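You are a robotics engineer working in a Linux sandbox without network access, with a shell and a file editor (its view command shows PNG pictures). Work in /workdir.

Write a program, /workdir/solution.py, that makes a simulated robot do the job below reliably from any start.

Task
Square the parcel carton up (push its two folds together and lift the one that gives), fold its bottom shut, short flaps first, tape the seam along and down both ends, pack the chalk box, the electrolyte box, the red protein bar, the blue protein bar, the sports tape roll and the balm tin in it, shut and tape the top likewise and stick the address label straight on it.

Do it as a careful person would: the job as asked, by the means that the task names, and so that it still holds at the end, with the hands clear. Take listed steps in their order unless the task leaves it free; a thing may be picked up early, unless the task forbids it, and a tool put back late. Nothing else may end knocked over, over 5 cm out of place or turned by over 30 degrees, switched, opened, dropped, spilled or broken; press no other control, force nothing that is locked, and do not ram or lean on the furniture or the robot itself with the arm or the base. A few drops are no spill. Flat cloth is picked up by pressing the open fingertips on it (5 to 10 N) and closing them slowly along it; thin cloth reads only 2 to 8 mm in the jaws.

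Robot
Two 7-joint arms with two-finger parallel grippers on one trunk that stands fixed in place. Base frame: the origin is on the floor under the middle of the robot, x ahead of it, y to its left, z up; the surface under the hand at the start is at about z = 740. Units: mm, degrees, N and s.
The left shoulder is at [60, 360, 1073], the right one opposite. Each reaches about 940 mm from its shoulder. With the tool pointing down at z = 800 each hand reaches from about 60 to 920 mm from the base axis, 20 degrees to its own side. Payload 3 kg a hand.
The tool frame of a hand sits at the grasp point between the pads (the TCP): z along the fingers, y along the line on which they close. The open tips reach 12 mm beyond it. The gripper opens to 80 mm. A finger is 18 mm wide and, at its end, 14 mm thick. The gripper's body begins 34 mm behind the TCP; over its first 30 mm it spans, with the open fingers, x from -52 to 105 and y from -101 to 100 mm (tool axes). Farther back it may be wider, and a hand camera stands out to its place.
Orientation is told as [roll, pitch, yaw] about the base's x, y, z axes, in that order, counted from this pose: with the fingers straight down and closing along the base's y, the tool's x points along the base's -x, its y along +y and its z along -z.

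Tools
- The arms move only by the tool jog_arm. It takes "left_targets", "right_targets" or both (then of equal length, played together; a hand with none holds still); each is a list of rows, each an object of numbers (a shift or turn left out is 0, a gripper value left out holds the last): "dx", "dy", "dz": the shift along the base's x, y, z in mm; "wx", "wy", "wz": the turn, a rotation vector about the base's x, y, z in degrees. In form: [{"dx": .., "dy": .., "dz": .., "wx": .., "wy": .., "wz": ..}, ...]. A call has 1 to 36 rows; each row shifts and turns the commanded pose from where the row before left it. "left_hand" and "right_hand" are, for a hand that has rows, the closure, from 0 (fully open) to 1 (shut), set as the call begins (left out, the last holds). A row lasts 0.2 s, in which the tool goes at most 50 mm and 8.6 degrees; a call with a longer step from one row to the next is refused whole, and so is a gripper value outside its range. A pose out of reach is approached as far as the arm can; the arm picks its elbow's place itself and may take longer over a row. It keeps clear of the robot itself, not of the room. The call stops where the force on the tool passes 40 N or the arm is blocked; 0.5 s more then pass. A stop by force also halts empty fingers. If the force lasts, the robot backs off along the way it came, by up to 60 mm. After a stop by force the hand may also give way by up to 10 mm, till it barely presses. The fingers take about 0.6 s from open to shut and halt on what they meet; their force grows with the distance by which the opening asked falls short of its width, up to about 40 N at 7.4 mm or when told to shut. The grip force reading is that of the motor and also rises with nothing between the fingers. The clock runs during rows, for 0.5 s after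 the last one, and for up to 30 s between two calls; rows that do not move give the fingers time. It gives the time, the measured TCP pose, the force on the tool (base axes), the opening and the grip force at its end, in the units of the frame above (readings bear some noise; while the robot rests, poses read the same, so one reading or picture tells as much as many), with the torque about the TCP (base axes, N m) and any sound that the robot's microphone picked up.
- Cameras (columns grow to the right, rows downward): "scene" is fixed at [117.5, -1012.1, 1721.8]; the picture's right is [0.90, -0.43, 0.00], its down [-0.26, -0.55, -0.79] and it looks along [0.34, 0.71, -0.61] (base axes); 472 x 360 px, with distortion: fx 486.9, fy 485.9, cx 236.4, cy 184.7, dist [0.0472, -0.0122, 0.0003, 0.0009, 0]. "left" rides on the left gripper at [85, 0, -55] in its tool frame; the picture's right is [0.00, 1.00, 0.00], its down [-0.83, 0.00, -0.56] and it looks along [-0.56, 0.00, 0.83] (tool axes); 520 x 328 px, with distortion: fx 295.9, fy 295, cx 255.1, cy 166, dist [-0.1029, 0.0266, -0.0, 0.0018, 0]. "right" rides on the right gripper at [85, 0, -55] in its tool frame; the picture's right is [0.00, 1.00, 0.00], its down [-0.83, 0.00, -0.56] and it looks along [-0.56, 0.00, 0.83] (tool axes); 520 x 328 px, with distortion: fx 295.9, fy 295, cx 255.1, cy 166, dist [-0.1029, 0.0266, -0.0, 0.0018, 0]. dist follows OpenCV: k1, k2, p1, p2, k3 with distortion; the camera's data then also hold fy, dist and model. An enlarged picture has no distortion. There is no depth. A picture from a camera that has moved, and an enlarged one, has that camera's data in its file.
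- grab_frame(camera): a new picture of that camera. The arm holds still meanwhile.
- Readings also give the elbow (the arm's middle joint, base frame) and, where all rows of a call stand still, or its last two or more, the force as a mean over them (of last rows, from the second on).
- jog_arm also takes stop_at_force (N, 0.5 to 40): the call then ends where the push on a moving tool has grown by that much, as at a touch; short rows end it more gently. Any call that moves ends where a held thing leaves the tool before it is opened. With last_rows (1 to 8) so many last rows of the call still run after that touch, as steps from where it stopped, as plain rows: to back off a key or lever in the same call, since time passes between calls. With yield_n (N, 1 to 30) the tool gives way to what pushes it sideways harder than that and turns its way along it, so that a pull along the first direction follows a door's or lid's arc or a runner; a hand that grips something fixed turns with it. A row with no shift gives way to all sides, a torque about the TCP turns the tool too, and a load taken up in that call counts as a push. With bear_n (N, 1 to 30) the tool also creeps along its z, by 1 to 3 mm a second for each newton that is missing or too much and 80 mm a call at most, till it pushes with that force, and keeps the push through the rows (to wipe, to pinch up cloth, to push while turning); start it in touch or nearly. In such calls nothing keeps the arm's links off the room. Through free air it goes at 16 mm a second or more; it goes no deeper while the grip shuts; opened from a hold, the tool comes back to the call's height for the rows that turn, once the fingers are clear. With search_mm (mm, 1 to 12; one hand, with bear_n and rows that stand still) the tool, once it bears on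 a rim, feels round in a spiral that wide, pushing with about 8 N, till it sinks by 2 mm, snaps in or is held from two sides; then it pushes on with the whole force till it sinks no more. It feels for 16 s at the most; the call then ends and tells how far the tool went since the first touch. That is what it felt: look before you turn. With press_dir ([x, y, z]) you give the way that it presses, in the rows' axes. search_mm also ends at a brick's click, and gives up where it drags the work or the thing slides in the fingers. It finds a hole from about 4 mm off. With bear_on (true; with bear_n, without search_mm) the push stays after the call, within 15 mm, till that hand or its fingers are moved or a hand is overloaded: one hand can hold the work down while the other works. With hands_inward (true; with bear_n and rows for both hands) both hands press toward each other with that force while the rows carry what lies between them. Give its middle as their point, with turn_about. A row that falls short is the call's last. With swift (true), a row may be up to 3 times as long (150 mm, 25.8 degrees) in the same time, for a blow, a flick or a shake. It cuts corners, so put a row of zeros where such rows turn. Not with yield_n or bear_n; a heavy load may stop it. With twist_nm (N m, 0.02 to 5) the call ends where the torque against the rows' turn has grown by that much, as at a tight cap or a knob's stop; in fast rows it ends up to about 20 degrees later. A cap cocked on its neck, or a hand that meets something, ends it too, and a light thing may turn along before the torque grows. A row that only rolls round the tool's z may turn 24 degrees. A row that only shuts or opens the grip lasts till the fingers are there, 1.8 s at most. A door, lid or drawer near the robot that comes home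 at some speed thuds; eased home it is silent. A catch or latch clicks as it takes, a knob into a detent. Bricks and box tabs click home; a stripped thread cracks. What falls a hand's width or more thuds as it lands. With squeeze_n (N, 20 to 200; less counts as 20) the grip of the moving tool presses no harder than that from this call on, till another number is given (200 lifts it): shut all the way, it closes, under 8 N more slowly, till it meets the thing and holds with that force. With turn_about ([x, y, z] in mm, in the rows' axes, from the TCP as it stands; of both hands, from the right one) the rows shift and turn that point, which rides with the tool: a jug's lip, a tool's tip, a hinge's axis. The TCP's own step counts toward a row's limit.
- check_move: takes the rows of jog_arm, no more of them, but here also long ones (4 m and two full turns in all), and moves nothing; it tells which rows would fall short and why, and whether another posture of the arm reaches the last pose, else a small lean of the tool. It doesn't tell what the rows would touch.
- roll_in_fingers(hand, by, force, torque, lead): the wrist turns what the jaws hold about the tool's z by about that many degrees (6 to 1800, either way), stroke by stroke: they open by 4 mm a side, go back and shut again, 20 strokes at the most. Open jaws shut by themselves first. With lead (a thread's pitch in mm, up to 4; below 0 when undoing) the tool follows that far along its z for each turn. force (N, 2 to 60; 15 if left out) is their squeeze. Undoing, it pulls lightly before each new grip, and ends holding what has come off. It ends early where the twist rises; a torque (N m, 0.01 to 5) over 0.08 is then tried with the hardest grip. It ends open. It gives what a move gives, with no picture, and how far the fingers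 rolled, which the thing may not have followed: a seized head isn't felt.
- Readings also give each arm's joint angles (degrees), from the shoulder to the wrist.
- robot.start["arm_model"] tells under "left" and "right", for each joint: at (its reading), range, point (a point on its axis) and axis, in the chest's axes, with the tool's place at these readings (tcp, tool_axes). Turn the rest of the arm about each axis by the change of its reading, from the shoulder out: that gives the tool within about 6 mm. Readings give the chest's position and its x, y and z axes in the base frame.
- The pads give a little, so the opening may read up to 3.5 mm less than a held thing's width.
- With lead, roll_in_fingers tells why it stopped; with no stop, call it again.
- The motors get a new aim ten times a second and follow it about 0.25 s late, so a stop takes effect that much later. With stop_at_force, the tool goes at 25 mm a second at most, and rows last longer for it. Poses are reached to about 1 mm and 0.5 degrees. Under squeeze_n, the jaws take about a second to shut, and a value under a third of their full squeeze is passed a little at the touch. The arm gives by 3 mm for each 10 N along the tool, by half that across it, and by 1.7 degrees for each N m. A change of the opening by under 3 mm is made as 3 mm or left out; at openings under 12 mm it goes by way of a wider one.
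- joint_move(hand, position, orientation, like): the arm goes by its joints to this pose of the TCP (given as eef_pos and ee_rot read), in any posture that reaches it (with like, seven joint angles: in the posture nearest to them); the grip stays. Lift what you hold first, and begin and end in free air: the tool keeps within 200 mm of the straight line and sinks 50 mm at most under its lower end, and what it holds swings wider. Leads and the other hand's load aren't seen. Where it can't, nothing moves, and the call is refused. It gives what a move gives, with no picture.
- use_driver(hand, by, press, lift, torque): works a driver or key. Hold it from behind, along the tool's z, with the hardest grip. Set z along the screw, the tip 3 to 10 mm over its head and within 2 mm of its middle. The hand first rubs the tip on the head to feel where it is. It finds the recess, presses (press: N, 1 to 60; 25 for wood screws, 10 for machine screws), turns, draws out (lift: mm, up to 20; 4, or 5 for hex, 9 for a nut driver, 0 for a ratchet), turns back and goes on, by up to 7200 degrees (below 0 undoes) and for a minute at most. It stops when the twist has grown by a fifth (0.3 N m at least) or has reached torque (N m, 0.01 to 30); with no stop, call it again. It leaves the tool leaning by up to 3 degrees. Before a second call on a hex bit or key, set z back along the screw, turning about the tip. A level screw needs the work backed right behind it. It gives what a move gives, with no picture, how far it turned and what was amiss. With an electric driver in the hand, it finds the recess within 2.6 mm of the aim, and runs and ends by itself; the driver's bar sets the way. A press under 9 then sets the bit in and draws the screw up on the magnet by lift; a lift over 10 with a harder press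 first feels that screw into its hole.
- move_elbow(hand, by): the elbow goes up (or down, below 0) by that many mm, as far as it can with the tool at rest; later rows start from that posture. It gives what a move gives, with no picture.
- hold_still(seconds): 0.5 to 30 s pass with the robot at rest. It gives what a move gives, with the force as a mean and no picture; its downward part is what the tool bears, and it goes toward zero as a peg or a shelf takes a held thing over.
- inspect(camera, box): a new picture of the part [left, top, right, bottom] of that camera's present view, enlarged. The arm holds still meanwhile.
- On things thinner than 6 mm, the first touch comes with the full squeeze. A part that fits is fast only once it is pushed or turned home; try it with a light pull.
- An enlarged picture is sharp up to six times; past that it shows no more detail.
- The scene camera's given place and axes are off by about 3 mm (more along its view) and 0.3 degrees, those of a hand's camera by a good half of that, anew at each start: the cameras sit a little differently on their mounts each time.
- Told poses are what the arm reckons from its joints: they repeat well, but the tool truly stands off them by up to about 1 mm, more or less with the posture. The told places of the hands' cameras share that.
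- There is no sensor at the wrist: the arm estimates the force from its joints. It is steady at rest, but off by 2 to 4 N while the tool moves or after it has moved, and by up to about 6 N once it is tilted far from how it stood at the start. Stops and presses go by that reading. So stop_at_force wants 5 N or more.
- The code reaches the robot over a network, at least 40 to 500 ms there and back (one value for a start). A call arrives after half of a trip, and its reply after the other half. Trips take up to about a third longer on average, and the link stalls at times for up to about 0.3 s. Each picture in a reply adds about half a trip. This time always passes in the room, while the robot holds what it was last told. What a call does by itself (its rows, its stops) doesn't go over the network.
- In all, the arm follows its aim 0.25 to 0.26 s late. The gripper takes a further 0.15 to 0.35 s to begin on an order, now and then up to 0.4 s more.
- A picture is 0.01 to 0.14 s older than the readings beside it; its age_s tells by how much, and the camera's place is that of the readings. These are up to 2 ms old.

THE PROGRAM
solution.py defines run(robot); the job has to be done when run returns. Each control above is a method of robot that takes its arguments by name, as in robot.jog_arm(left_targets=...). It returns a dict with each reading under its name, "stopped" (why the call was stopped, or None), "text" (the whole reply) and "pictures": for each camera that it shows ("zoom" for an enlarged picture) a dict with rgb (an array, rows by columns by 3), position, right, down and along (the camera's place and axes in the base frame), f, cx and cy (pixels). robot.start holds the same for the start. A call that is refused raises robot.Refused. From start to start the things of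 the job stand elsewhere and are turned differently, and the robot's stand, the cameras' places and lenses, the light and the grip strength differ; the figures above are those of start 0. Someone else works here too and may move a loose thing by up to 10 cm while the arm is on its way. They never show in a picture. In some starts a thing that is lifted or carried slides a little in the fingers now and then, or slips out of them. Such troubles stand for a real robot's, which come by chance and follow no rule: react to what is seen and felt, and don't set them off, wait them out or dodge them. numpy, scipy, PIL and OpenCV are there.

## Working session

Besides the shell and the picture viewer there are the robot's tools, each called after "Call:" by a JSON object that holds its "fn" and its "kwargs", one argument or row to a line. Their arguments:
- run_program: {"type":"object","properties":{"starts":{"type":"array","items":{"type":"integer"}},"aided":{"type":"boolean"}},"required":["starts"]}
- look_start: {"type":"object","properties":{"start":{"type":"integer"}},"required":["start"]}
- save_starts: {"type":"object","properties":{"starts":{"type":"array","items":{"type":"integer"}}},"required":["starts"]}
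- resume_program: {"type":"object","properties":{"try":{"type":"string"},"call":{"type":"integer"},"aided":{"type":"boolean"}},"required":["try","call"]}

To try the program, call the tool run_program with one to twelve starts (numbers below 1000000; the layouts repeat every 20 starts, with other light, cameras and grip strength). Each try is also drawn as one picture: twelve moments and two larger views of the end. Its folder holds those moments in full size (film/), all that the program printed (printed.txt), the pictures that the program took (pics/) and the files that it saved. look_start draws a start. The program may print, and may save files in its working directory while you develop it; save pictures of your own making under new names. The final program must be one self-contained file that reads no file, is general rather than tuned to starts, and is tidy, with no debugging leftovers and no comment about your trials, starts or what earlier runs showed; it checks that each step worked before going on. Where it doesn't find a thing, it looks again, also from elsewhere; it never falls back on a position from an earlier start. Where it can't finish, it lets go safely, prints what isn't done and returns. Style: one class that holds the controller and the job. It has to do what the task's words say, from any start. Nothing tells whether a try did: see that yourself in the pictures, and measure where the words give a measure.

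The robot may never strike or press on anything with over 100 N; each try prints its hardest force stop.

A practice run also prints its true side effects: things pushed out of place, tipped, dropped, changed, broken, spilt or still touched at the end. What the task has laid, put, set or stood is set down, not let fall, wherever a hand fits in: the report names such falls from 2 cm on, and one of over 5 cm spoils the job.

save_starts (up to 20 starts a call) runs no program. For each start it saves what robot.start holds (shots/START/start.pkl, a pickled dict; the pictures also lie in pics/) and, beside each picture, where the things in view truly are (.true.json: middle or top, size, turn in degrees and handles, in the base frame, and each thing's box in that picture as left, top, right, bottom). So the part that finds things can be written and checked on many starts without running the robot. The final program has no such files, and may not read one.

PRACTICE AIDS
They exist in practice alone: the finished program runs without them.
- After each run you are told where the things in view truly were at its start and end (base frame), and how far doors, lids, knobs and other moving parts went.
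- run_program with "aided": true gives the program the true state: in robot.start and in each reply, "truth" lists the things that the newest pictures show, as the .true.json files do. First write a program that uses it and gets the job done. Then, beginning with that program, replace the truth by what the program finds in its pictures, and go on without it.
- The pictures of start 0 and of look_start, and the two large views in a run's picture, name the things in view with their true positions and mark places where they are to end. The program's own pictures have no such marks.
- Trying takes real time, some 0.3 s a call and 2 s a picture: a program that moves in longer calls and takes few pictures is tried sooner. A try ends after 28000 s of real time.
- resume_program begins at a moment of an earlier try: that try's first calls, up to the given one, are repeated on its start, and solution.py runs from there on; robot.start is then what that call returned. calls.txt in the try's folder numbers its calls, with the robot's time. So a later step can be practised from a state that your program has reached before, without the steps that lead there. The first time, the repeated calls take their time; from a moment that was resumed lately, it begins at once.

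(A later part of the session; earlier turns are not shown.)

```bash
cd /workdir; cat src/a_head.py src/b_arm.py
```

```text
"""Erects, packs, tapes and labels a parcel carton with two arms.

Lengths are in mm, angles in degrees. A hand's pose is (place of the TCP, tool axes); a thing's pose is (x, y, yaw).
At the carton, s runs along its seam to the robot's left, and far runs across the seam, away from the robot.
"""
from collections import namedtuple
from functools import partial

import cv2
import numpy as np
from scipy.optimize import minimize
from scipy.spatial import cKDTree
from scipy.spatial.transform import Rotation

HANDS = ("left", "right")
X, Y, Z = np.eye(3)
DOWN = np.diag([-1.0, 1.0, -1.0])   # the tool's axes at roll = pitch = yaw = 0
CAMERA = np.array([85.0, 0, -55])   # in the tool's axes
TABLE = 740.0

Arm = namedtuple("Arm", "at low high points axes tcp tool")
View = namedtuple("View", "colour warmth eye lens")
Thing = namedtuple("Thing", "shape weights patch starts bodies ground least marks", defaults=[()])
Load = namedtuple("Load", "name seat grip points width")    # the last two: its outline and its width in the jaws
Item = namedtuple("Item", "length width height colour side floor middle reach tilt")


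class Trouble(Exception):
    """A step did not work."""


# ---- geometry ----

def vec(*a):
    return np.array(a, float)


def unit(v):
    return np.asarray(v, float) / np.linalg.norm(v)


def sin(deg):
    return np.sin(np.radians(deg))


def cos(deg):
    return np.cos(np.radians(deg))


def level(deg):
    """The horizontal direction with this heading."""
    return vec(cos(deg), sin(deg), 0)


def heading(v):
    return float(np.degrees(np.arctan2(v[1], v[0])))


def wrap(deg, period=360):
    return (deg + period / 2) % period - period / 2


def rot(axis, deg):
    return Rotation.from_rotvec(unit(axis) * deg, degrees=True).as_matrix()


def frame(z, y):
    """Axes with this z, and y as near to the given one as may be."""
    z = unit(z)
    y = unit(y - z * (y @ z))
    return np.column_stack([np.cross(y, z), y, z])


def lean(toward, deg, camera_behind=True):
    """Fingers down, tips leaning toward a direction, jaws closing level; the camera ahead or behind."""
    y = np.cross(Z, toward)
    return frame(toward * sin(deg) - Z * cos(deg), y if camera_behind else -y)


def viewpoint(target, toward, slant, distance):
    """The hand's pose in which its camera looks at a target, slanting so many degrees from plumb toward a direction."""
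    tool = lean(toward, slant - 34)
    return target - (toward * sin(slant) - Z * cos(slant)) * distance - tool @ CAMERA, tool


def overlook(spot):
    """The hand's pose in which its camera looks down on a spot of the table and on what lies around that."""
    return viewpoint(spot, X, np.interp(spot[0], [450, 900], [5, 30]), 500)


def touching(spot, outward, tool):
    """The pose in which the foremost corner of the shut fingers lies on a spot of a face."""
    corner = vec(9, 14, 12) * np.clip(-tool.T @ outward / 0.15, -1, 1)
    return spot - tool @ vec(corner[0], corner[1], 12), tool


def between(a, b, step, turn):
    """How many steps lead from pose a to pose b."""
    angle = np.degrees(Rotation.from_matrix(b[1] @ a[1].T).magnitude())
    return max(1, int(np.ceil(np.linalg.norm(b[0] - a[0]) / step)), int(np.ceil(angle / turn)))


def blend(a, b, n):
    """n poses that lead evenly from a to b."""
    turn = Rotation.from_matrix(b[1] @ a[1].T).as_rotvec()
    return [(a[0] + (b[0] - a[0]) * k, Rotation.from_rotvec(turn * k).as_matrix() @ a[1])
            for k in np.arange(1, n + 1) / n]


def shifted(pose, by):
    return pose[0] + by, pose[1]


def placed(points, pose):
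    """Points given in a thing's own axes, when it stands on the table at a pose."""
    c, s = cos(pose[2]), sin(pose[2])
    return np.asarray(points) @ [[c, s, 0], [-s, c, 0], [0, 0, 1]] + (*pose[:2], TABLE)


def moved(grip, seat, goal):
    """Where a hand's grip on a thing comes to be, when that goes from one pose to another."""
    turn = rot(Z, goal[2] - seat[2])
    return vec(*goal[:2], 0) + turn @ (grip[0] - (*seat[:2], 0)), turn @ grip[1]


def block(length, width, low, high, at=(0, 0)):
    return np.array([[at[0] + i * length / 2, at[1] + j * width / 2, z]
                     for z in (low, high) for i in (-1, 1) for j in (-1, 1)], float)


def disc(diameter, low, high, at=(0, 0)):
    return np.array([level(a) * diameter / 2 + (*at, z) for z in (low, high) for a in range(0, 360, 20)])


def distance(points, bodies, pose):
    """How far points keep from a thing, whose bodies are (x, y, half length, half width, rounding, height, taper)."""
    x, y, z = np.moveaxis((points - (*pose[:2], TABLE)) @ rot(Z, pose[2]), -1, 0)
    gaps = []
    for u, v, length, width, rounding, height, taper in bodies:
        a, b = abs(x - u) - length + taper * z, abs(y - v) - width
        beside = np.hypot(a.clip(0), b.clip(0)) + np.maximum(a, b).clip(None, 0) - rounding
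        gaps.append(np.maximum(beside, z - height))
    return np.min(gaps, axis=0)


# ---- the arms: each function works on many postures at once ----

def hull(opening):
    """Points on the outside of a hand, in the tool's axes."""
    return np.vstack([block(18, opening, 12, 12), block(18, opening + 28, 12, 12), block(20, opening + 50, -20, -20),
                      *[block(50, width, -100, -37) for width in (204, 140, 70)], block(26, 36, -80, -44, (-39, 0)),
                      block(25, 25, -77, -53, (92, 0)), block(40, 176, -150, -150)[:4],
                      disc(100, -150, -150)[:18:2], disc(140, -230, -230)[:18:2]])


def wrist(pose, base):
    """Points round the underside of the wrist, which stands off from the tool's axis toward the base and inward."""
    toward = frame(pose[1][:, 2], (base - pose[0]) * (1, 1, 0))[:, 1]
    inward = unit(np.cross(Z, toward)) * np.sign(base[1])
    ring = pose[0] - 207 * pose[1][:, 2] + 88 * toward + disc(115, -55, -55)[:18:2]
    return np.vstack([ring, ring + 68 * inward])


def read_arm(model, chest):
    low, high = np.radians(model["range"]).T
    low[3] = max(low[3], 0.4)       # the robot does not stretch an arm any farther
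    return Arm(np.radians(model["at"]), low, high, np.array(model["point"]) + chest,
               np.array([unit(a) for a in model["axis"]]), np.array(model["tcp"]) + chest,
               Rotation.from_matrix(np.array(model["tool_axes"]).T).as_matrix())


def forward(arm, q):
    """The TCP, the tool's axes, and a point on and the direction of each joint's axis."""
    R, shift = np.tile(np.eye(3), (len(q), 1, 1)), np.zeros((len(q), 3))
    points, axes = [], []
    for k in range(7):
        points.append(R @ arm.points[k] + shift)
        axes.append(R @ arm.axes[k])
        turn = Rotation.from_rotvec(np.outer(q[:, k] - arm.at[k], arm.axes[k])).as_matrix()
        shift = shift + np.einsum("nij,nj->ni", R, arm.points[k] - turn @ arm.points[k])
        R = R @ turn
    return R @ arm.tcp + shift, R @ arm.tool, np.stack(points, 1), np.stack(axes, 1)


def skeleton(arm, q):
    """Points about 55 mm under the arm's skin: six by the base, four on the upper arm, then on to the hand."""
    tcp, R, points, axes = forward(arm, q)
    back, across = R[:, :, 2], R[:, :, 1]
    inward = -axes[:, 5] * np.sign(arm.points[0, 1])
    forearm = axes[:, 4] * np.sign(arm.axes[4] @ (arm.points[4] - arm.points[3]))
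    knots = [points[:, 0] - 300 * Z, points[:, 0], points[:, 3], points[:, 4] - 260 * forearm,
             points[:, 4] + 68 * inward, points[:, 4], tcp - 240 * back,
             *[tcp - 70 * back + k * across for k in (0, 55, -55)]]
    shoulder = [points[:, 0] + k * axes[:, 1] for k in (-88, 88)]
    return np.stack(shoulder + [a + (b - a) * k for a, b in zip(knots, knots[1:]) for k in (0.25, 0.5, 0.75, 1)], 1)


def solve(arm, pose, q, rounds, gap):
    """Postures near q for the pose, and the room they leave to the joint limits, to the arm itself and by gap()."""
    for k in range(rounds + 1):
        tcp, R, points, axes = forward(arm, q)
        miss = np.hstack([(pose[0] - tcp) / 300, Rotation.from_matrix(pose[1] @ R.transpose(0, 2, 1)).as_rotvec()])
        if k == rounds:
            break
        J = np.concatenate([np.cross(axes, tcp[:, None] - points) / 300, axes], 2).transpose(0, 2, 1)
        inverse = J.transpose(0, 2, 1) @ np.linalg.inv(J @ J.transpose(0, 2, 1) + 1e-3 * np.eye(6))
        dq = (inverse @ miss[..., None])[..., 0]
        if k < rounds - 3:
            away = np.exp((arm.low - q) / 0.3) - np.exp((q - arm.high) / 0.3)
            dq += 0.1 * ((np.eye(7) - inverse @ J) @ away[..., None])[..., 0]
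        dq *= np.minimum(1, 0.4 / np.maximum(1e-9, abs(dq).max(1)))[:, None]
        q = np.clip(q + dq, arm.low, arm.high)
    room = np.degrees(np.minimum(q - arm.low, arm.high - q)).min(1)
    room -= np.maximum(0, 300 * np.linalg.norm(miss, axis=1) - 2)
    own = skeleton(arm, q)
    folded = np.linalg.norm(own[:, 17:, None] - own[:, None, :6], axis=3).min((1, 2))
    elbow_up = points[:, 3, 2] - points[:, 0, 2]
    return q, np.min([room, gap(own[:, 10:]) / 2, (folded - 120) / 2, elbow_up / 2], axis=0)


def best_posture(arm, path, near, gap, keep):
    """The room that the best posture leaves along a path, and that posture at its first pose.

    With keep, only postures of the same kind as near are tried.
    """
    seeds = np.random.default_rng(0).uniform(0.6 * arm.low, 0.6 * arm.high, (24, 7))
    seeds[:, :3] = seeds[:, :3] * 0.6 + vec(0, 0.5, 0)
    if keep:
        seeds = near + 0.2 * seeds[:8]
    first, room = solve(arm, path[0], np.vstack([near, seeds]), 30, gap)
    if not keep:    # a wrist that is stuck at one end of its range may do better from the other
        first[:, 6] = np.where(first[:, 6] > arm.high[6] - 0.05, arm.low[6] + 0.3, first[:, 6])
        first, room = solve(arm, path[0], first, 15, gap)
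    q = first
    for a, b in zip(path, path[1:]):
        for pose in blend(a, b, between(a, b, 80, 20)):
            q, now = solve(arm, pose, q, 6, gap)
            room = np.minimum(room, now)
    best = np.argmax(np.minimum(room, 35) - 2 * abs(first - near)[:, :5].sum(1) - 20 * (first[:, 1] < -0.8))
    return room[best], first[best]
```

```bash
cd /workdir; cat src/c_see.py
```

```text
# ---- seeing ----

TINTS = {   # log(red / green) and log(blue / green), once the camera's cast is taken out
    "table": [(-0.22, 0.115), (-0.29, 0.14)],
    "grey": [(0, 0)],
    "card": [(0.19, -0.275), (0.25, -0.4)],
    "red": [(0.3, 0), (0.6, 0), (1, -0.05)],
    "green": [(-0.25, -0.2), (-0.5, -0.35), (-0.8, -0.6)],
    "blue": [(-0.25, 0.3), (-0.45, 0.48), (-0.75, 0.58)],
    "purple": [(0.2, 0.3), (0.28, 0.6)],
    "yellow": [(0.12, -0.6), (0.17, -0.9), (0.2, -1.4)],
    "orange": [(0.35, -0.6), (0.42, -0.85)],
    "white": [], "black": [], "hidden": []}
COLOURS = list(TINTS)
FINGER = [block(25, 21, -12, 13, (0, 7)), np.vstack([block(25, 18, -12, 0, (0, 10)), block(28, 28, -40, -25, (0, 18))])]


def tints(picture):
    """A picture's lens, and the tint and the lightness of each pixel once it is freed of distortion."""
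    K = np.array([[picture["f"], 0, picture["cx"]], [0, picture["fy"], picture["cy"]], [0, 0, 1]])
    rgb = cv2.undistort(picture["rgb"], K, np.array(picture["dist"]))
    logs = np.log(cv2.GaussianBlur(rgb.astype(np.float32), (0, 0), 0.9) + 4)
    return K, logs[..., ::2] - logs[..., 1:2], logs[..., 1]


def rise(profile):
    """Where a profile rises most steeply."""
    slope = np.gradient(profile)
    around = np.argmax(slope[3:-3]) + np.arange(7)
    return np.average(around, weights=slope[around].clip(0) ** 2 + 1e-9)


def calibrate(pictures):
    """A hand camera's colour cast, the table's lightness in it, and how far it sits off its given place.

    The pictures show the table, which is their coldest colour, and the wide open fingers with their dark tips.
    """
    lenses, tint, light = map(np.array, zip(*map(tints, pictures)))
    warmth = tint[..., 0] - tint[..., 1]
    table = abs(warmth - np.percentile(warmth, 20)) < 0.1
    (f, _, cx), (_, _, cy) = lenses[0][:2]
    mean = np.exp(light).mean(0)

    def span(centre, a, b):
        return slice(int(centre + f * a), int(centre + f * b))

    rows, left, right = span(cy, 0.23, 0.345), span(cx, -0.44, -0.31), span(cx, 0.31, 0.45)
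    top = rows.start + np.mean([rise(-mean[rows, span(cx, a, a + 0.05)].mean(1)) for a in (-0.5, 0.45)])
    profile = mean[span(top, 0.065, 0.1)].mean(0)
    left, right = left.start + rise(profile[left]), right.start + rise(-profile[right])
    depth = 75.8 * f / (right - left)
    off = vec((cx - (left + right) / 2) * depth / f, 26.9 - (top - cy) * (depth - 3) / f, 100 - depth)
    return np.median(tint[table], axis=0) - TINTS["table"][0], np.median(light[table]), off * (abs(off).max() < 6)


def sort_colours(picture, calibration, hand, opening):
    """A view: the picture of a hand at a pose, with each pixel sorted under one of the colours."""
    cast, lightness, off = calibration
    K, tint, light = tints(picture)
    kinds, samples = zip(*[(k, t) for k, name in enumerate(COLOURS) for t in TINTS[name]])
    colour = np.array(kinds, np.uint8)[((tint[:, :, None] - cast - samples) ** 2).sum(3).argmin(2)]
    grey = colour == COLOURS.index("grey")
    colour[grey & (light > lightness + 0.3)] = COLOURS.index("white")
    dark = light + tint[..., 0].clip(0) < lightness - 1.5
    colour[dark | grey & (light < lightness - 0.6)] = COLOURS.index("black")
    axes = np.array([picture["right"], picture["down"], picture["along"]])
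    view = View(colour, tint[..., 0] - tint[..., 1], picture["position"] + off @ axes, K @ axes)
    for side in (1, -1):
        for part in FINGER:
            outline = project(view, hand[0] + ((part + Y * opening / 2) * (1, side, 1)) @ hand[1].T)
            cv2.fillConvexPoly(colour, cv2.convexHull(outline.astype(np.int32)), COLOURS.index("hidden"))
    return view


def carried(view, now, then):
    """A hand's view, as if the hand and what it holds were still at an earlier pose."""
    turn = then[1] @ now[1].T
    return view._replace(eye=then[0] + turn @ (view.eye - now[0]), lens=view.lens @ turn.T)


def project(view, points):
    p = (points - view.eye) @ view.lens.T
    return p[..., :2] / np.maximum(p[..., 2:], 5)


def ground(view, pixels, height):
    """Where the rays of these pixels meet the level at a height over the table."""
    rays = np.c_[pixels, np.ones(len(pixels))] @ np.linalg.inv(view.lens).T
    return view.eye + rays * (TABLE + height - view.eye[2]) / np.minimum(rays[:, 2:], -0.05)


def sight_line(view, pose):
    """The lowest points of the line from the middle of a pose to a view's eye."""
    foot = vec(*pose[:2], TABLE + 8)
    return foot + np.outer(range(0, 50, 8), (view.eye - foot) / (view.eye - foot)[2])


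def shows(view, *colours):
    return np.isin(view.colour, [COLOURS.index(c) for c in colours])


def patches(view, colours, height, least, most):
    """The places, at a height, of the largest patches in these colours whose area in square mm lies in a range."""
    mask = cv2.morphologyEx(shows(view, *colours).astype(np.uint8), cv2.MORPH_OPEN, np.ones((3, 3)))
    stats, middles = cv2.connectedComponentsWithStats(mask)[2:]
    places = ground(view, middles[1:], height)
    areas = stats[1:, 4] * abs(np.cross(*[ground(view, middles[1:] + d, height) - places for d in np.eye(2)])[:, 2])
    return [places[k] for k in np.argsort(-areas) if least < areas[k] < most][:8]


def silhouette(view, parts, pose):
    """A window of a view around convex parts at a pose, and how far they cover each pixel in it, up to 255."""
    outlines = [project(view, placed(part, pose)) for part in parts]
    points, size = np.vstack(outlines), view.colour.shape[::-1]
    low = np.clip(points.min(0) - 8, 0, np.subtract(size, 1)).astype(int)
    high = np.clip(points.max(0) + 9, low + 1, size).astype(int)
    cover = np.zeros((high - low)[::-1], np.uint8)
    for outline in outlines:
        cv2.fillConvexPoly(cover, cv2.convexHull(((outline - low) * 16).astype(np.int32)), 255, cv2.LINE_AA, 4)
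    return np.s_[low[1]:high[1], low[0]:high[0]], cover


def share(view, parts, pose, *colours):
    """How much of what is seen of convex parts at a pose shows these colours."""
    window, cover = silhouette(view, parts, pose)
    seen = (cover > 127) & ~shows(view, "hidden")[window]
    return shows(view, *colours)[window][seen].sum() / (seen.sum() + 20)


def taped(view, stations, pose):
    """How much warmer the carton's colour is on the seam's line than beside it, at (along, height) stations."""
    points = [[(along, across, height) for across in (-58, -46, -12, -6, 6, 12, 46, 58)] for along, height in stations]
    warmth = cv2.remap(view.warmth, project(view, placed(points, pose)).astype(np.float32), None, cv2.INTER_LINEAR)
    return warmth[:, 2:6].mean(1) - warmth[:, [0, 1, 6, 7]].mean(1)


def fit(views, thing, guess, rigid=False):
    """Moves a thing's silhouette from a guess to where it covers its colours best.

    Gives the quality of the match, up to 1, and the pose; what follows the yaw in it are the shape's arguments,
    which a rigid fit leaves as they are.
    """
    values = np.array([thing.weights[c] for c in COLOURS], np.float32)
    evidence = [cv2.GaussianBlur(values[view.colour], (0, 0), 1) for view in views]

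    def cost(free):
        pose = np.r_[free, guess[len(free):]]
        parts = thing.shape(*pose[3:])
        found = [silhouette(view, parts, pose) for view in views]
        return abs(pose - guess).sum() - sum((e[w] * cover).sum() for e, (w, cover) in zip(evidence, found)) / 255

    free = vec(*guess[:3 if rigid else None])
    for size in (12, -6, 3, -1.5):
        simplex = free + size * np.vstack([0 * free, np.eye(len(free))])
        free = minimize(cost, free, method="Nelder-Mead",
                        options=dict(initial_simplex=simplex, xatol=abs(size) / 12, fatol=np.inf)).x
    pose = np.r_[free, guess[len(free):]]
    right = wrong = 0
    for view, e in zip(views, evidence):
        window, cover = silhouette(view, thing.shape(*pose[3:]), pose)
        inside = cover > 127
        ring = (cv2.dilate(cover, np.ones((15, 15))) > 127) & (cv2.dilate(cover, np.ones((3, 3))) < 128)
        right += e[window][inside].clip(0).sum()
        wrong += -e[window][inside].clip(None, 0).sum() + e[window][ring].clip(0).sum()
    return right / (right + wrong + 40), pose


def search(view, thing):
    """All matches of a thing in a view, as fit gives them; a small thing must be in full view and lie on the table."""
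    matches = []
    for place in patches(view, *thing.patch):
        for start in thing.starts:
            quality, pose = fit([view], thing, np.r_[place[:2] + start[:2], start[2:]])
            if thing.ground:
                points = project(view, placed(np.vstack(thing.shape()), pose))
                whole = points.min() > 0 and (points < view.colour.shape[::-1]).all()
                window, cover = silhouette(view, thing.shape(), pose)
                hidden, floor = shows(view, "hidden")[window], shows(view, "table", "card")[window]
                beside = (cover < 128) & ~hidden
                quality *= whole * (hidden[cover > 127].sum() < 0.2 * (cover > 127).sum())
                quality *= min(1, floor[beside].sum() / (beside.sum() + 1) / thing.ground)
            else:
                quality *= abs(pose[2] - start[2]) < 60
            for part, *colours in thing.marks:
                quality *= min(1, 2 * share(view, [part], pose, *colours))
            matches.append((quality, pose))
    return matches


def table_corners(views):
    """The near right and the far left corner of the table, as far as views show it within reach."""
    grid = np.moveaxis(np.mgrid[250:1050:10, -700:700:10, TABLE:TABLE + 1][..., 0], 0, -1)
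    bare = np.zeros(grid.shape[:2], np.uint8)
    for view in views:
        mask = cv2.morphologyEx(shows(view, "table").astype(np.uint8), cv2.MORPH_OPEN, np.ones((7, 7)))
        bare |= cv2.remap(mask, project(view, grid).astype(np.float32), None, cv2.INTER_NEAREST)
    labels, stats = cv2.connectedComponentsWithStats(bare, connectivity=4)[1:3]
    return np.percentile(grid[labels == 1 + np.argmax(stats[1:, 4]), :2], [1, 99], axis=0)


# ---- the things ----

ON_LEGS, UPRIGHT = 189, 105         # the height of the carton's upper hinges: on its open top flaps, or on its bottom
GUN_GRIP = vec(-45, -17.5, 29)      # in the gun's axes: x toward the roller, y toward the blade's side
GUN_ROLLER = vec(141.5, -50.5, 29)
GUN_TOOL = rot(Y, -24) @ np.diag([1.0, -1.0, -1.0])
GUN_HULL = np.vstack([disc(116, 0, 58, (35, 8.5))[::3], block(26, 26, 0, 56, GUN_ROLLER[:2]),
                      [(-155, -17, 12), (-100, -17, 12), (90, -20, 0)]])
GUN_HAND = GUN_GRIP + hull(50) @ GUN_TOOL.T
BRACE_POSTURE = (-30, 42, 65, 105, -3, 68, -116)
TAPE_POSTURE = (-86, 58, 98, 131, -112, 16, 70)
PARK_POSTURE = (10, -38, -4, 135, 6, 78, -64)

# The items go on two piles, one on each side of the seam: floor is the height that one lies at, middle and reach
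# are how far its middle and the TCP are off the seam, and tilt is how far the fingers lean toward the near wall.
ITEMS = {
    "chalk box": Item(70, 50, 34, "white", 1, 4, 46, 23, -3),
    "electrolyte box": Item(82, 46, 26, "green", -1, 4, 38, 38, 12),
    "red protein bar": Item(90, 32, 19, "red", -1, 30, 36, 37, 12),
    "blue protein bar": Item(90, 32, 19, "blue", -1, 49, 36, 37, 12),
    "sports tape roll": Item(52, 52, 25, "purple", 1, 38, 40, 36, 10),
    "balm tin": Item(52, 52, 22, "yellow", 1, 63, 40, 38, 12)}


def weights(rest, **given):
    """How much each colour speaks for a thing."""
    return {**dict.fromkeys(COLOURS, rest), "table": -1, "hidden": 0, **given}


def tube(slant, height):
    """The four walls of the carton, sheared to a slant and standing on end."""
    corners = [121.5 * i * X + 87.5 * j * level(slant) for i, j in ((1, 1), (1, -1), (-1, -1), (-1, 1))]
    return [np.array([a, b, a + Z * height, b + Z * height]) for a, b in zip(corners, corners[1:] + corners[:1])]


def lying_tube(slant):
    return [wall[:, [0, 2, 1]] + (0, -135.5, 1.5 + 87.5 * sin(slant)) for wall in tube(slant, 271)]


def flap(top, outward, angle):
    """The flap on the side with this heading, folded in by an angle."""
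    reach, width = (121.5, 170) if outward % 180 == 0 else (87, 240)
    out, side = level(outward), level(outward + 90)
    return np.array([out * reach + side * k * width / 2 + Z * (top - 2) + r * (Z * cos(angle) - out * sin(angle))
                     for k in (-1, 1) for r in (0, 85)])


def open_carton(top, *angles):
    """The walls, with the near and the far flap and, if there are four angles, the left and the right one."""
    see_through = top == ON_LEGS and len(angles) == 4
    walls = tube(90, top - 2) if see_through else [block(246, 177, 0, top - 2)]
    return walls + [flap(top, *both) for both in zip((90, 270, 0, 180), angles)]


def carton(shape, starts, length, width, height):
    return Thing(shape, weights(-0.2, card=1, orange=0.3, yellow=0), (["card"], height / 2, 15000, 1e6), starts,
                 [(0, 0, length / 2, width / 2, 0, height, 0)], 0, 0.85)


def item(it, on_edge=False):
    round_one = it.length == it.width
    part = disc(it.length, 0, it.height) if round_one else block(it.length, it.width, 0, it.height)
    body = (0, 0, it.length / 2, it.height) if round_one else (it.length / 2, it.width / 2, 0, it.height)
    if on_edge:
        part, body = part[:, [0, 2, 1]] + (0, -it.height / 2, it.width / 2), (it.length / 2, it.height / 2, 0, it.width)
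    printed = dict(white=0, grey=int(it.colour == "white"), black=0)
    return Thing(lambda: [part], weights(-1, **{**printed, it.colour: 1}), ([it.colour], it.height / 2, 300, 12000),
                 [(0, 0, yaw) for yaw in ((0,) if round_one and not on_edge else (0, 60, 120))],
                 [(0, 0, *body, 0)], 0.6, 0.76 if it.colour == "white" else 0.65)


def barrier(height):
    """All that lies to the right of a line, up to a height."""
    return Thing(None, None, None, [], [(0, -500, 2000, 500, 0, height, 0)], 0, 0)


def around(x, y):
    """Guesses for a thing's pose at any yaw, from a patch that lies at this place on it."""
    return [(*-placed((x, y, 0), (0, 0, yaw))[:2], yaw) for yaw in range(0, 360, 45)]


def fallen_gun(handle, bodies, least, *marks):
    x, y, height = handle.mean(0)
    return Thing(lambda: [handle], weights(-1, red=1), (["red"], height, 1000, 9000), around(x, y), bodies, 0.01, least,
                 marks)


FLAT = carton(lambda: [block(410, 101, 0, 9), block(404, 271, 0, 9)], [(0, 0, -90)], 410, 271, 12)
LYING_TUBE = carton(lying_tube, [(0, 0, -90, 45)], 370, 271, 150)
STANDING_TUBE = carton(partial(tube, height=271), [(0, 0, 115, 50), (0, 0, 115, 90)], 330, 180, 271)
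ON_ITS_SIDE = carton(lambda: [block(246, 189, 0, 177)], [(0, 0, -70)], 246, 189, 177)
OPEN = {top: carton(partial(open_carton, top), [(0, 0, 115, 0, 0, 0, 0)], 246, 177, top + 84)
        for top in (ON_LEGS, UPRIGHT)}
HALF_OPEN = {top: thing._replace(starts=[(0, 0, 115, 0, 0)]) for top, thing in OPEN.items()}
SHUT = {top: carton(lambda top=top: [block(246, 177, 0, top)], [(0, 0, 115)], 246, 177, top) for top in OPEN}
THINGS = {
    "carton": FLAT,
    "tape gun": Thing(lambda: [disc(75, 53, 54, (35, 8.5)), block(130, 21, 12, 46, (-87, -17.5))],
                      weights(-0.5, red=1), (["red"], 53, 3000, 9000), [(-35, -8, 0)],
                      [(-88, -17.5, 65, 11, 0, 46, 0), (35, 8.5, 0, 0, 55, 56, 0), (135, -42, 8, 8, 12, 55, 0)],
                      0.2, 0.85),
    "label": Thing(lambda: [block(114, 76, 75, 75)], weights(-1, white=1, grey=-0.1), (["white"], 75, 3000, 12000),
                   [(0, 0, 0)], [(26, 0, 59, 60, 0, 75, 0), (0, 0, 57, 38, 0, 75, 0)], 0.05, 0.9),
    "leaflet": Thing(lambda: [np.vstack([block(0, 420, 0, 0, (-96, 0)), block(0, 420, 265, 265)])],
                     weights(0, white=1, card=0.5, orange=0.5), (["white"], 0, 15000, 1e6), [(0, 0, 0)],
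                     [(0, 0, 96, 215, 0, 265, 0.36)], 0, 0.92),
    **{name: item(it) for name, it in ITEMS.items()},
    "left bench": barrier(170), "right bench": barrier(170), "wall": barrier(2000)}

OVERTURNED = fallen_gun(
    block(110, 21, 12, 46, (-98, 17.5)), [(x, -y, *size) for x, y, *size in THINGS["tape gun"].bodies], 0.58,
    (block(110, 36, 57, 57, (30, 2)), "grey", "white"), (block(44, 14, 50, 50, (35, -48)), "orange", "red", "card"))
ON_EDGE = fallen_gun(
    block(126, 34, 10, 32, (-88, 0)), [(35, 0, 55, 28, 0, 105, 0), (0, 0, 155, 28, 0, 60, 0)], 0.76,
    (block(70, 36, 90, 90, (35, 0)), "orange"), (block(30, 30, 105, 105, (35, 0)), "orange", "card"))
NOSE_DOWN = fallen_gun(
    block(126, 34, 7, 28, (-88, 0)) @ rot(Y, 50).T + Z * 87,
    [(-68, 0, 25, 28, 0, 200, 0), (25, 0, 118, 28, 0, 125, 0)], 0.76, (block(70, 36, 60, 60, (85, 0)), "orange"))
UPTURNED_TIN = THINGS["balm tin"]._replace(weights=weights(-1, white=1, grey=1, yellow=1, black=0), least=0.8,
                                           patch=(["white", "grey"], 22, 1000, 4000))
FORMS = {   # how a thing may lie after a fall; the first is the right way
    "tape gun": [THINGS["tape gun"]._replace(starts=around(35, 8.5) + around(-10, 0), least=0.75),
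                 OVERTURNED, ON_EDGE, NOSE_DOWN],
    **{name: [THINGS[name], item(it, True)] for name, it in ITEMS.items()}}
FORMS["balm tin"].append(UPTURNED_TIN)
HELD_GUN = THINGS["tape gun"]._replace(shape=lambda sag: [part - Z * sag for part in THINGS["tape gun"].shape()])
STUCK_LABEL = THINGS["label"]._replace(shape=lambda: [block(114, 76, UPRIGHT, UPRIGHT)])

SURVEY = [((480, 400), (480, -400)), ((760, 380), (740, -80)), ((700, 60), (700, -460))]   # for each hand to look at
LEFT_SHOULDER = vec(60, 360, 1073)
BEST_SITE = vec(520, -20, TABLE)
OUTLINE = np.vstack([block(246, width, 0, 0) for width in (177, 90, 0)] + [block(120, 177, 0, 0)])
WORK_ROOM = np.vstack([   # the outermost places of the carton and of the hands at work on it, in its axes
    block(364, 132, 0, 0), block(310, 166, 0, 0), block(250, 196, 0, 0), block(120, 196, 0, 0),
    *[block(60, width, 42, 42, (-200, 0)) for width in (60, 140, 210)],
    [(-262, -88, 55), (-275, 112, 65), (-387, -95, 111), (-376, -148, 217), (-251, -189, 182), (-175, -189, 160),
     (-124, -189, 207), (48, -206, 113)]])
SEAM = 117                          # the heading of the seam that suits both arms
RAKES = [   # the ways to lean the hand, from a stroke's heading
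    (180, 30, False), (180, 22, True), (90, 22, True), (-90, 22, True), (90, 52, False), (-90, 52, False)]


def grips(name, pose):
    """The ways to take an item at a pose by its narrow sides."""
    it = ITEMS[name]
    ways = [level(pose[2] + turn) for turn in range(0, 360, 180 if it.length > it.width else 30)]
    middle = vec(*pose[:2], TABLE + max(it.height - 4, 17))
    return [(middle - toward * (it.middle - it.reach), lean(toward, it.tilt)) for toward in ways]


def by_the_end(pose, camera_behind):
    """The grip on the end of the overturned gun's handle."""
    return placed((-135, 17.5, 29), pose), lean(level(pose[2]), 25, camera_behind)


def leeway(name, pose, sites, seam=SEAM, work=WORK_ROOM, form=OPEN[UPRIGHT]):
    """How far a thing at a pose keeps from the work at each site, and the hand that takes it from the carton there."""
    hand = placed(GUN_HAND, pose)
    if name in ITEMS:
        middle = placed(Z * 20, pose)
        leaning = lean(unit((middle - LEFT_SHOULDER) * (1, 1, 0)), 20)
        hand = np.vstack([placed(disc(190, 60, 60)[:18], pose),
                          *[wrist((middle, tool), LEFT_SHOULDER) for tool in (DOWN, leaning)]])
    hand = hand - sites[:, None] * (1, 1, 0)
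    return np.minimum(distance(sites[:, None] + work @ rot(Z, seam).T, THINGS[name].bodies, pose).min(1) - 5,
                      distance(hand, form.bodies, (0, 0, seam)).min(1) - 5)
```

```bash
cd /workdir; sed -n 1,440p src/d_job.py
```

```text
class Packer:
    """Drives the robot through the job."""

    def __init__(self, robot):
        self.robot = robot
        self.last = robot.start
        chest = np.array(self.last["chest position"], float)
        self.arms = {h: read_arm(self.last["arm_model"][h], chest) for h in HANDS}
        self.aim = {h: self.pose(h) for h in HANDS}         # where each hand was last told to go
        self.loads = {}                                     # what each hand carries
        self.dropped = set()                                # the items that may have got into the carton
        self.fallen = set()                                 # what has slipped out and has not been seen since
        self.cameras = {}
        self.things = dict(THINGS)
        self.poses = {}                                     # where each thing on the table was seen last
        self.site = BEST_SITE                               # where the carton is worked on
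        self.corners = None                                 # of the table
        self.gun_home = None                                # where the gun belongs, while it is away from there
        self.gun_seat = None                                # where it was lifted last
        self.taped = False                                  # whether a strip is laid and has yet to be checked

    def steps(self):
        return [("find the things", self.survey),
                ("make room", self.make_room),
                ("open the carton", self.open_up),
                ("square it", self.square_up),
                ("fold the bottom shut", partial(self.fold, ON_LEGS)),
                ("tape the bottom", partial(self.seal, ON_LEGS)),
                ("keep the room free", self.make_room),
                ("turn the carton over", self.turn_over),
                *[("pack the " + name, partial(self.pack, name)) for name in ITEMS],
                ("fold the top shut", partial(self.fold, UPRIGHT)),
                ("tape the top", partial(self.seal, UPRIGHT)),
                ("take the label", self.take_label),
                ("stick the label on", self.stick_label),
                ("put the tape gun back", self.return_gun)]

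    def run(self):
        steps = self.steps()
        for k, (what, step) in enumerate(steps):
            self.trace("== " + what)
            for last_try in (False, False, False, True):
                try:
                    for hand in HANDS:
                        self.unload(hand)
                    step()
                    break
                except Exception as why:                    # whatever goes wrong, the hands have to get clear
                    print(f"Trouble in trying to {what}: {why}")
                    self.trouble()
                    self.get_clear(last_try)
            else:
                return print("Not done: " + ", ".join(what for what, _ in steps[k:]) + ".")
        print("The parcel is packed, taped and labelled.")

    def get_clear(self, for_good):
        """Draws the hands back and sets their loads down, so that a step can begin anew or the work can end."""
        for clear in (self.back_off, partial(self.unload, for_good=for_good), self.park):
            for hand in reversed(HANDS):
                try:
                    clear(hand)
                except (Trouble, self.robot.Refused) as why:
                    print(f"The {hand} hand does not get clear: {why}")

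    def unload(self, hand, for_good=False):
        """Sets down what a hand still carries; the label stays in it as long as the work goes on."""
        if self.holds(hand) and (for_good or self.loads[hand].name != "label"):
            self.put_back(hand)

    # ---- moving ----

    def pose(self, hand):
        turn = Rotation.from_euler("xyz", self.last[hand + "_ee_rot"], degrees=True)
        return np.array(self.last[hand + "_eef_pos"], float), turn.as_matrix() @ DOWN

    def opening(self, hand):
        return float(self.last[hand + "_opening"])

    def joints(self, hand):
        return np.radians(self.last[hand + "_joint angles"])

    def move(self, step=45, turn=8, jaws=None, may_stop=False, **options):
        """Takes the hands through lists of poses together; jaws gives openings in mm. Tells why it stopped, if so."""
        ways = {h: options.pop(h) for h in HANDS if h in options}
        ways = {h: way if isinstance(way, list) else [way] for h, way in ways.items()}
        paths = {h: [self.aim[h]] for h in ways}
        for k in range(max(map(len, ways.values()))):
            goals = {h: way[min(k, len(way) - 1)] for h, way in ways.items()}
            n = max(between(paths[h][-1], goals[h], step, turn) for h in ways)
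            for h in ways:
                paths[h] += blend(paths[h][-1], goals[h], n)
        for h, opening in (jaws or {}).items():
            options[h + "_hand"] = float(np.clip(1 - opening / 80, 0, 1))
        for k in range(0, len(next(iter(paths.values()))) - 1, 36):
            for h, path in paths.items():
                options[h + "_targets"] = [self.row(a, b) for a, b in zip(path[k:k + 36], path[k + 1:k + 37])]
            self.last = self.robot.jog_arm(**options)
            short = [line for line in self.last["text"].splitlines() if "out of reach" in line or "would meet" in line]
            why = self.last["stopped"] or "".join(short)
            if why:
                self.aim.update({h: self.pose(h) for h in ways})
                if may_stop:
                    return why
                raise Trouble(why)
        self.aim.update({h: path[-1] for h, path in paths.items()})
        return None

    @staticmethod
    def row(a, b):
        turn = Rotation.from_matrix(b[1] @ a[1].T).as_rotvec(degrees=True)
        return dict(zip(("dx", "dy", "dz", "wx", "wy", "wz"), map(float, np.r_[b[0] - a[0], turn])))

    def nudge(self, hand, by, **options):
        return self.move(**{hand: shifted(self.aim[hand], by)}, **options)

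    def set_jaws(self, hand, opening, rows=4, **options):
        """Opens or shuts the jaws, waits for them and gives their opening."""
        self.move(**{hand: [self.aim[hand]] * rows}, jaws={hand: opening}, **options)
        return self.opening(hand)

    def wait(self, seconds):
        self.last = self.robot.hold_still(seconds=float(seconds))

    def room(self, points, *ignored):
        """How far points keep from the things on the table."""
        gaps = [distance(points, self.things[name].bodies, pose)
                for name, pose in self.poses.items() if name not in ignored]
        return np.min([np.full(points.shape[:-1], 1e3), *gaps], axis=0)

    def hand_room(self, hand, pose, opening, *ignored):
        points = np.vstack([pose[0] + hull(opening) @ pose[1].T, wrist(pose, self.arms[hand].points[0])])
        return self.room(points, *ignored).min()

    def raised(self, hand, pose, height):
        """A pose that much higher and, where the arm would have to fold tightly, farther from the shoulder."""
        wrist = (pose[0] - 210 * pose[1][:, 2] - self.arms[hand].points[0]) * (1, 1, 0)
        outward = max(0, 360 - np.linalg.norm(wrist)) * np.interp(height, [45, 130], [0, 1])
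        return shifted(pose, Z * height + unit(wrist) * outward)

    def other_arm(self, hand):
        other = HANDS[hand == "left"]
        return skeleton(self.arms[other], self.joints(other)[None])[0]

    def plan(self, hand, path, like=None):
        """The room that an arm has along a path, and the posture to begin it in; like asks for one of that kind."""
        def gap(limbs):
            apart = np.linalg.norm(limbs[:, :, None] - other, axis=3).min((1, 2))
            return np.minimum(apart - 120, self.room(limbs[:, :16]).min(1) - 45)

        other = self.other_arm(hand)[slice(None) if like is None else slice(2, 6)]
        near = self.joints(hand) if like is None else np.radians(like)
        return best_posture(self.arms[hand], path, near, gap, like is not None)

    def outline(self, hand):
        """Points on a hand and on its load, in the tool's axes."""
        return np.vstack([hull(self.opening(hand)), *[self.loads[h].points for h in self.loads if h == hand]])

    def clearance(self, hand, q):
        """How far a hand and its load keep, in each posture, from the things on the table and from the arms."""
        tcp, R = forward(self.arms[hand], q)[:2]
        points = tcp[:, None] + self.outline(hand) @ R.transpose(0, 2, 1)
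        limbs = np.vstack([self.other_arm(hand), skeleton(self.arms[hand], q[:1])[0, 2:6]])
        gaps = np.min([points[..., 2] - TABLE - 40, self.room(points), cKDTree(limbs).query(points)[0] - 70], axis=0)
        return np.minimum(gaps.min(1), self.room(skeleton(self.arms[hand], q)[:, 10:26]).min(1) - 50)

    def detour(self, hand, start, goal):
        """Postures that lead from start to goal, with a bulge where the even way would graze something."""
        arm, rng = self.arms[hand], np.random.default_rng(0)
        wanted = min(35, *self.clearance(hand, np.array([start, goal]))) - 5

        def spare(bulges):
            vias = [np.clip(start + (goal - start) * k + bulges, arm.low + 0.1, arm.high - 0.1) for k in (0.2, 0.8)]
            stops = [start + 0 * bulges, *vias, goal + 0 * bulges]
            q = np.concatenate([np.linspace(a, b, n) for a, b, n in zip(stops, stops[1:], (6, 14, 6))])
            return self.clearance(hand, q.reshape(-1, 7)).reshape(len(q), -1).min(0), np.stack(vias, 1)

        best = np.zeros((1, 7))
        if spare(best)[0][0] > wanted:
            return [goal]
        for spread in (0.3, 0.2, 0.1):
            bulges = np.vstack([best, best + rng.normal(0, spread, (60, 7))])
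            room, vias = spare(bulges)
            k = np.argmax(np.minimum(room, wanted) - 15 * np.linalg.norm(bulges, axis=1))
            best = bulges[k:k + 1]
        if room[k] < wanted - 10: self.trace("swing%d" % room[k])
        if room[k] < min(wanted, 0) - 15:
            raise Trouble(f"the {hand} hand finds no free way")
        return [*vias[k], goal]

    def swing(self, hand, path, like=None, jog=False):
        """Goes through free air to the first pose of a path, in a posture that suits the whole path."""
        if not jog and between(self.aim[hand], path[0], 15, 8) > 1:
            room, posture = self.plan(hand, path, like)
            self.planned(hand, room, path)
            if room < -60:
                raise Trouble(f"the {hand} arm does not reach")
            for stop in self.detour(hand, self.joints(hand), posture):
                self.turn_joints(hand, stop)
        self.move(**{hand: path[0]})

    def turn_joints(self, hand, goal, halvings=3):
        """Moves the joints evenly to a posture; a way that the robot finds too curved is taken in parts."""
        tcp, R = forward(self.arms[hand], goal[None])[:2]
        try:
            self.last = self.robot.joint_move(
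                hand=hand, position=tcp[0].tolist(), like=np.degrees(goal).tolist(),
                orientation=Rotation.from_matrix(R[0] @ DOWN).as_euler("xyz", degrees=True).tolist())
        except self.robot.Refused as why:
            if not halvings:
                raise Trouble(str(why))
            self.turn_joints(hand, (self.joints(hand) + goal) / 2, halvings - 1)
            return self.turn_joints(hand, goal, halvings - 1)
        self.aim[hand] = self.pose(hand)
        if self.last["stopped"]:
            raise Trouble(self.last["stopped"])

    def park(self, *hands):
        """Takes hands aside, to where they watch the carton."""
        for hand in hands:
            side = 1 if hand == "left" else -1
            self.swing(hand, [viewpoint(self.site + Z * 150, level(-70 * side), 48, 560)], PARK_POSTURE)

    def back_off(self, hand):
        """Draws a hand back and up from where it works; what it does not carry, it lets go."""
        self.aim[hand] = self.pose(hand)
        if hand in self.loads:
            self.set_jaws(hand, 0, may_stop=True)
        else:
            self.set_jaws(hand, max(40, self.opening(hand) + 16), squeeze_n=200, may_stop=True)
        if self.aim[hand][0][2] < TABLE + 330:
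            self.nudge(hand, -50 * self.aim[hand][1][:, 2] + Z * 10, step=10, may_stop=True)
            self.nudge(hand, Z * 90, step=20, may_stop=True)

    # ---- carrying ----

    def lift(self, hand, name, grip, points, width):
        """Lifts the thing of this width that a hand has gripped; the points outline it in its own axes."""
        seat = self.poses[name]
        self.loads[hand] = Load(name, seat, grip, (placed(points, seat) - grip[0]) @ grip[1], width)
        if not self.holds(hand):
            raise Trouble(f"the {name} is not in the fingers")
        del self.poses[name]
        self.move(**{hand: shifted(grip, Z * 30)}, step=6)
        self.move(**{hand: [self.raised(hand, grip, h) for h in (60, 150)]}, step=20)

    def holds(self, hand):
        """Tells if a hand has a load; one that has slipped out is to be looked for below the hand."""
        if hand in self.loads and abs(self.opening(hand) - self.loads[hand].width) > 6:
            load = self.loads.pop(hand)
            self.poses[load.name] = load.seat + (self.pose(hand)[0] - load.grip[0]) * (1, 1, 0)
            self.fallen.add(load.name)
        return hand in self.loads

    def release(self, hand, opening):
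        self.set_jaws(hand, min(80, opening), squeeze_n=200)
        del self.loads[hand]

    def put_back(self, hand, seat=None):
        """Sets what a hand carries down where it was taken, or else at a pose."""
        load = self.loads[hand]
        seat = load.seat if seat is None else seat
        grip = moved(load.grip, load.seat, seat)
        self.swing(hand, [self.raised(hand, grip, h) for h in (140, 45, 0)])
        self.move(**{hand: shifted(grip, Z * 60)}, stop_at_force=14)
        self.move(**{hand: shifted(grip, -Z * 2)}, step=3, stop_at_force=12, may_stop=True)
        self.release(hand, load.width + 30)
        self.poses[load.name] = seat
        self.move(**{hand: shifted(grip, Z * 45)}, step=12)
        self.move(**{hand: self.raised(hand, grip, 130)})

    def bear_on(self, hand, touch, goal):
        """Presses a hand's fingertips on a thing, from the pose where they touch it, to slide that toward a goal."""
        self.swing(hand, [shifted(touch, Z * 60), touch, goal])
        self.move(**{hand: shifted(touch, Z * 20)}, stop_at_force=14)
        self.move(**{hand: shifted(touch, Z * 4)}, step=4, stop_at_force=14)
        for _ in range(12):
            self.nudge(hand, -Z * 1.2)
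            if self.last[hand + "_wrist_force"][2] > 12:
                self.trace("pressed")
                return
        raise Trouble("the fingertips find no hold")

    def drag(self, hand, name, touch, shift):
        self.bear_on(hand, touch, shifted(touch, shift))
        self.nudge(hand, shift, step=5)
        self.trace("slid")
        self.nudge(hand, Z * 50, step=10)
        self.poses[name] = self.poses[name] + shift

    def drag_carton(self, along, height, shift):
        centre, length, _ = self.place("carton")
        tool = lean(length * np.sign(-length[1]), 0)
        self.set_jaws("left", 66)
        self.drag("left", "carton", touching(centre + length * along + Z * height, Z, tool), shift)

    # ---- looking ----

    def snap(self, hand):
        return self.robot.grab_frame(camera=hand)["pictures"][hand]

    def look(self, hand):
        return sort_colours(self.snap(hand), self.cameras[hand], self.pose(hand), self.opening(hand))

    def place(self, name):
        """A thing's middle on the table, the direction of its length, and the direction to the right of that."""
        x, y, yaw = self.poses[name][:3]
        return vec(x, y, TABLE), level(yaw), level(yaw - 90)

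    def expect(self, thing, *shape, at=None):
        """Notes the form that the carton should have now and, if it was moved, its middle and yaw."""
        pose = self.poses["carton"][:3] if at is None else (*at[0][:2], at[1])
        self.things["carton"], self.poses["carton"] = thing, vec(*pose, *shape)

    def sight(self, name, views, rigid=True):
        """Looks for a thing in views, first where it was seen last; notes its pose and tells if it was found."""
        forms = FORMS[name] if name in self.fallen else [self.things[name]]
        tracked = name in self.poses and name not in self.fallen
        nearby = (*fit(views, forms[0], self.poses[name], rigid), forms[0]) if tracked else (0, None, forms[0])
        matches = [nearby] if nearby[0] >= forms[0].least else [
            (quality, pose, form) for form in forms for view in views for quality, pose in search(view, form)
            if self.room(sight_line(view, pose), name).min() > 0]
        self.seen(name, matches + [nearby], views)
        matches = [match for match in matches if match[0] >= match[2].least]
        if name in ITEMS and nearby[0] > 0.55 and self.is_at(name, nearby[1]):     # dim in the hand's shadow
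            matches.append(nearby)
        if matches:
            _, self.poses[name], self.things[name] = max(matches, key=lambda m: m[0] + 0.06 * (m[2] is forms[0]))
            self.fallen.discard(name)
        return bool(matches)

    def find(self, name, *hands, rigid=True):
        """Looks for a thing from where these hands are, and if need be with the last of them from elsewhere."""
        if name not in self.fallen and self.sight(name, [self.look(h) for h in hands], rigid):
            return
        hand = hands[-1]
        side = 1 if hand == "left" else -1
        spots = [self.place(name)[0]] if name in self.poses else []
        for spot in spots + [vec(x, y * side, TABLE) for y in (330, 100, 520, -80) for x in (680, 450, 820)]:
            if self.plan(hand, [overlook(spot)])[0] > 8:
                self.swing(hand, [overlook(spot)])
                if self.sight(name, [self.look(hand)], rigid):
                    return
        raise Trouble(f"the {name} is not to be found")

    def is_at(self, name, pose):
        return abs(self.poses[name] - pose)[:3].max() < 12

    def sightings(self, name, *hands):
        """Gives a thing's place, to go toward, again and again till a look from there shows that it has stayed."""
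        for _ in range(5):
            before = self.poses[name]
            yield self.place(name)
            self.find(name, *hands)
            if self.is_at(name, before):
                yield self.place(name)
                return
        raise Trouble(f"the {name} does not stay in one place")

    def approach(self, hand, name, grasp):
        """Brings a hand close over a thing and gives its grip; begins anew if the thing moves.

        grasp() picks the grip and the poses that are to follow it.
        """
        for trust in (False, True, True):
            for _ in self.sightings(name, hand):
                seat, (grip, *onward) = self.poses[name], grasp()
                self.swing(hand, [self.raised(hand, grip, h) for h in (130, 45, 0)] + onward)
            self.move(**{hand: shifted(grip, Z * 45)}, stop_at_force=14)
            if (self.sight(name, [self.look(hand)]) or trust) and self.is_at(name, seat):
                return moved(grip, seat, self.poses[name])
            self.move(**{hand: self.raised(hand, grip, 130)})
        raise Trouble(f"the {name} does not stay in one place")

    def watch(self):
        """Has both hands stand back and look at the carton; gives the numbers of its shape."""
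        self.park(*HANDS)
        self.find("carton", *HANDS, rigid=False)
        return self.poses["carton"][3:]

    def survey(self):
        """Looks the table over, calibrates the hands' cameras, finds all things and chooses where to work."""
        shots = {h: [] for h in HANDS}
        for spots in SURVEY:
            self.move(**{h: viewpoint(vec(*spot, TABLE), X, np.interp(spot[0], [450, 900], [5, 25]), 560)
                         for h, spot in zip(HANDS, spots)}, jaws=dict(left=80, right=80))
            for h in HANDS:
                shots[h].append((self.snap(h), self.pose(h)))
        self.cameras = {h: calibrate([picture for picture, _ in shots[h]]) for h in HANDS}
        views = [sort_colours(picture, self.cameras[h], pose, 80) for h in HANDS for picture, pose in shots[h]]
        for name in ("carton", "tape gun", "leaflet", "label", *reversed(ITEMS)):
            if not self.sight(name, views) and name != "leaflet":
                self.find(name, "left" if name in ITEMS else "right")
        self.corners = table_corners(views)
        self.fence()
        self.choose_site()

    def fence(self):
        """Notes what bounds the table: the wall behind all things, and the benches next door with what is on them."""
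        self.poses["wall"] = vec(max(self.corners[1, 0], *[pose[0] + 150 for pose in self.poses.values()]), 0, 90)
        self.poses["right bench"] = vec(0, self.corners[0, 1] - 30, 0)
        self.poses["left bench"] = vec(0, self.corners[1, 1] + 100, 180)

    # ---- after a fall ----

    def recover(self, hand, name):
        """Finds a thing that has slipped out of a hand and, if it has landed badly, lays it right."""
        if self.things[name].shape is not THINGS[name].shape:
            self.fallen.add(name)
        for _ in range(5):
            if name in self.fallen:
                self.set_jaws(hand, 80)
                self.find(name, hand)
            if self.things[name].shape not in (THINGS[name].shape, OVERTURNED.shape):
                if not self.make_way(name):
                    self.topple(hand, name)
            elif name == "tape gun" and self.gun_access(self.poses[name]) < -4:
                self.free_gun()
            elif self.things[name] is OVERTURNED:
                self.flip_gun()
            else:
                return
            self.fallen.add(name)
        raise Trouble(f"the {name} does not come to lie the right way")

    def topple(self, hand, name):
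        """Pinches a thing that stands on its edge by its top, and tilts it as far as the table lets the hand go."""
        def way(side, camera_behind):
            foot = centre + along * ahead + across * side * half + Z * 4
            arc = [(foot + turn @ (Z * (height + 2) - across * side * half), turn @ lean(along, 0, camera_behind))
                   for turn in (rot(along, side * angle) for angle in range(0, 71, 2))]
            arc = [pose for pose in arc if (pose[0] + hull(2 * half) @ pose[1].T)[:, 2].min() > TABLE + 2.5]
            return [self.raised(hand, arc[0], 130), shifted(arc[0], -Z * 4), *arc[::-4][::-1],
                    shifted(arc[-1], -40 * arc[-1][1][:, 2])]

        def merit(how):
            landing = placed(np.vstack(thing.shape()) * (1, 1, 0.1), self.poses[name]) + across * how[0] * height
            onto_plate = 8 * how[0] * ((thing is NOSE_DOWN) - (thing is ON_EDGE))
            return (min(20, self.plan(hand, way(*how))[0]) + min(10, self.hand_room(hand, way(*how)[-2], 60, name))
                    + min(10, self.room(landing, name).min(), (landing[:, :2] - self.corners[0]).min()) + onto_plate)
```

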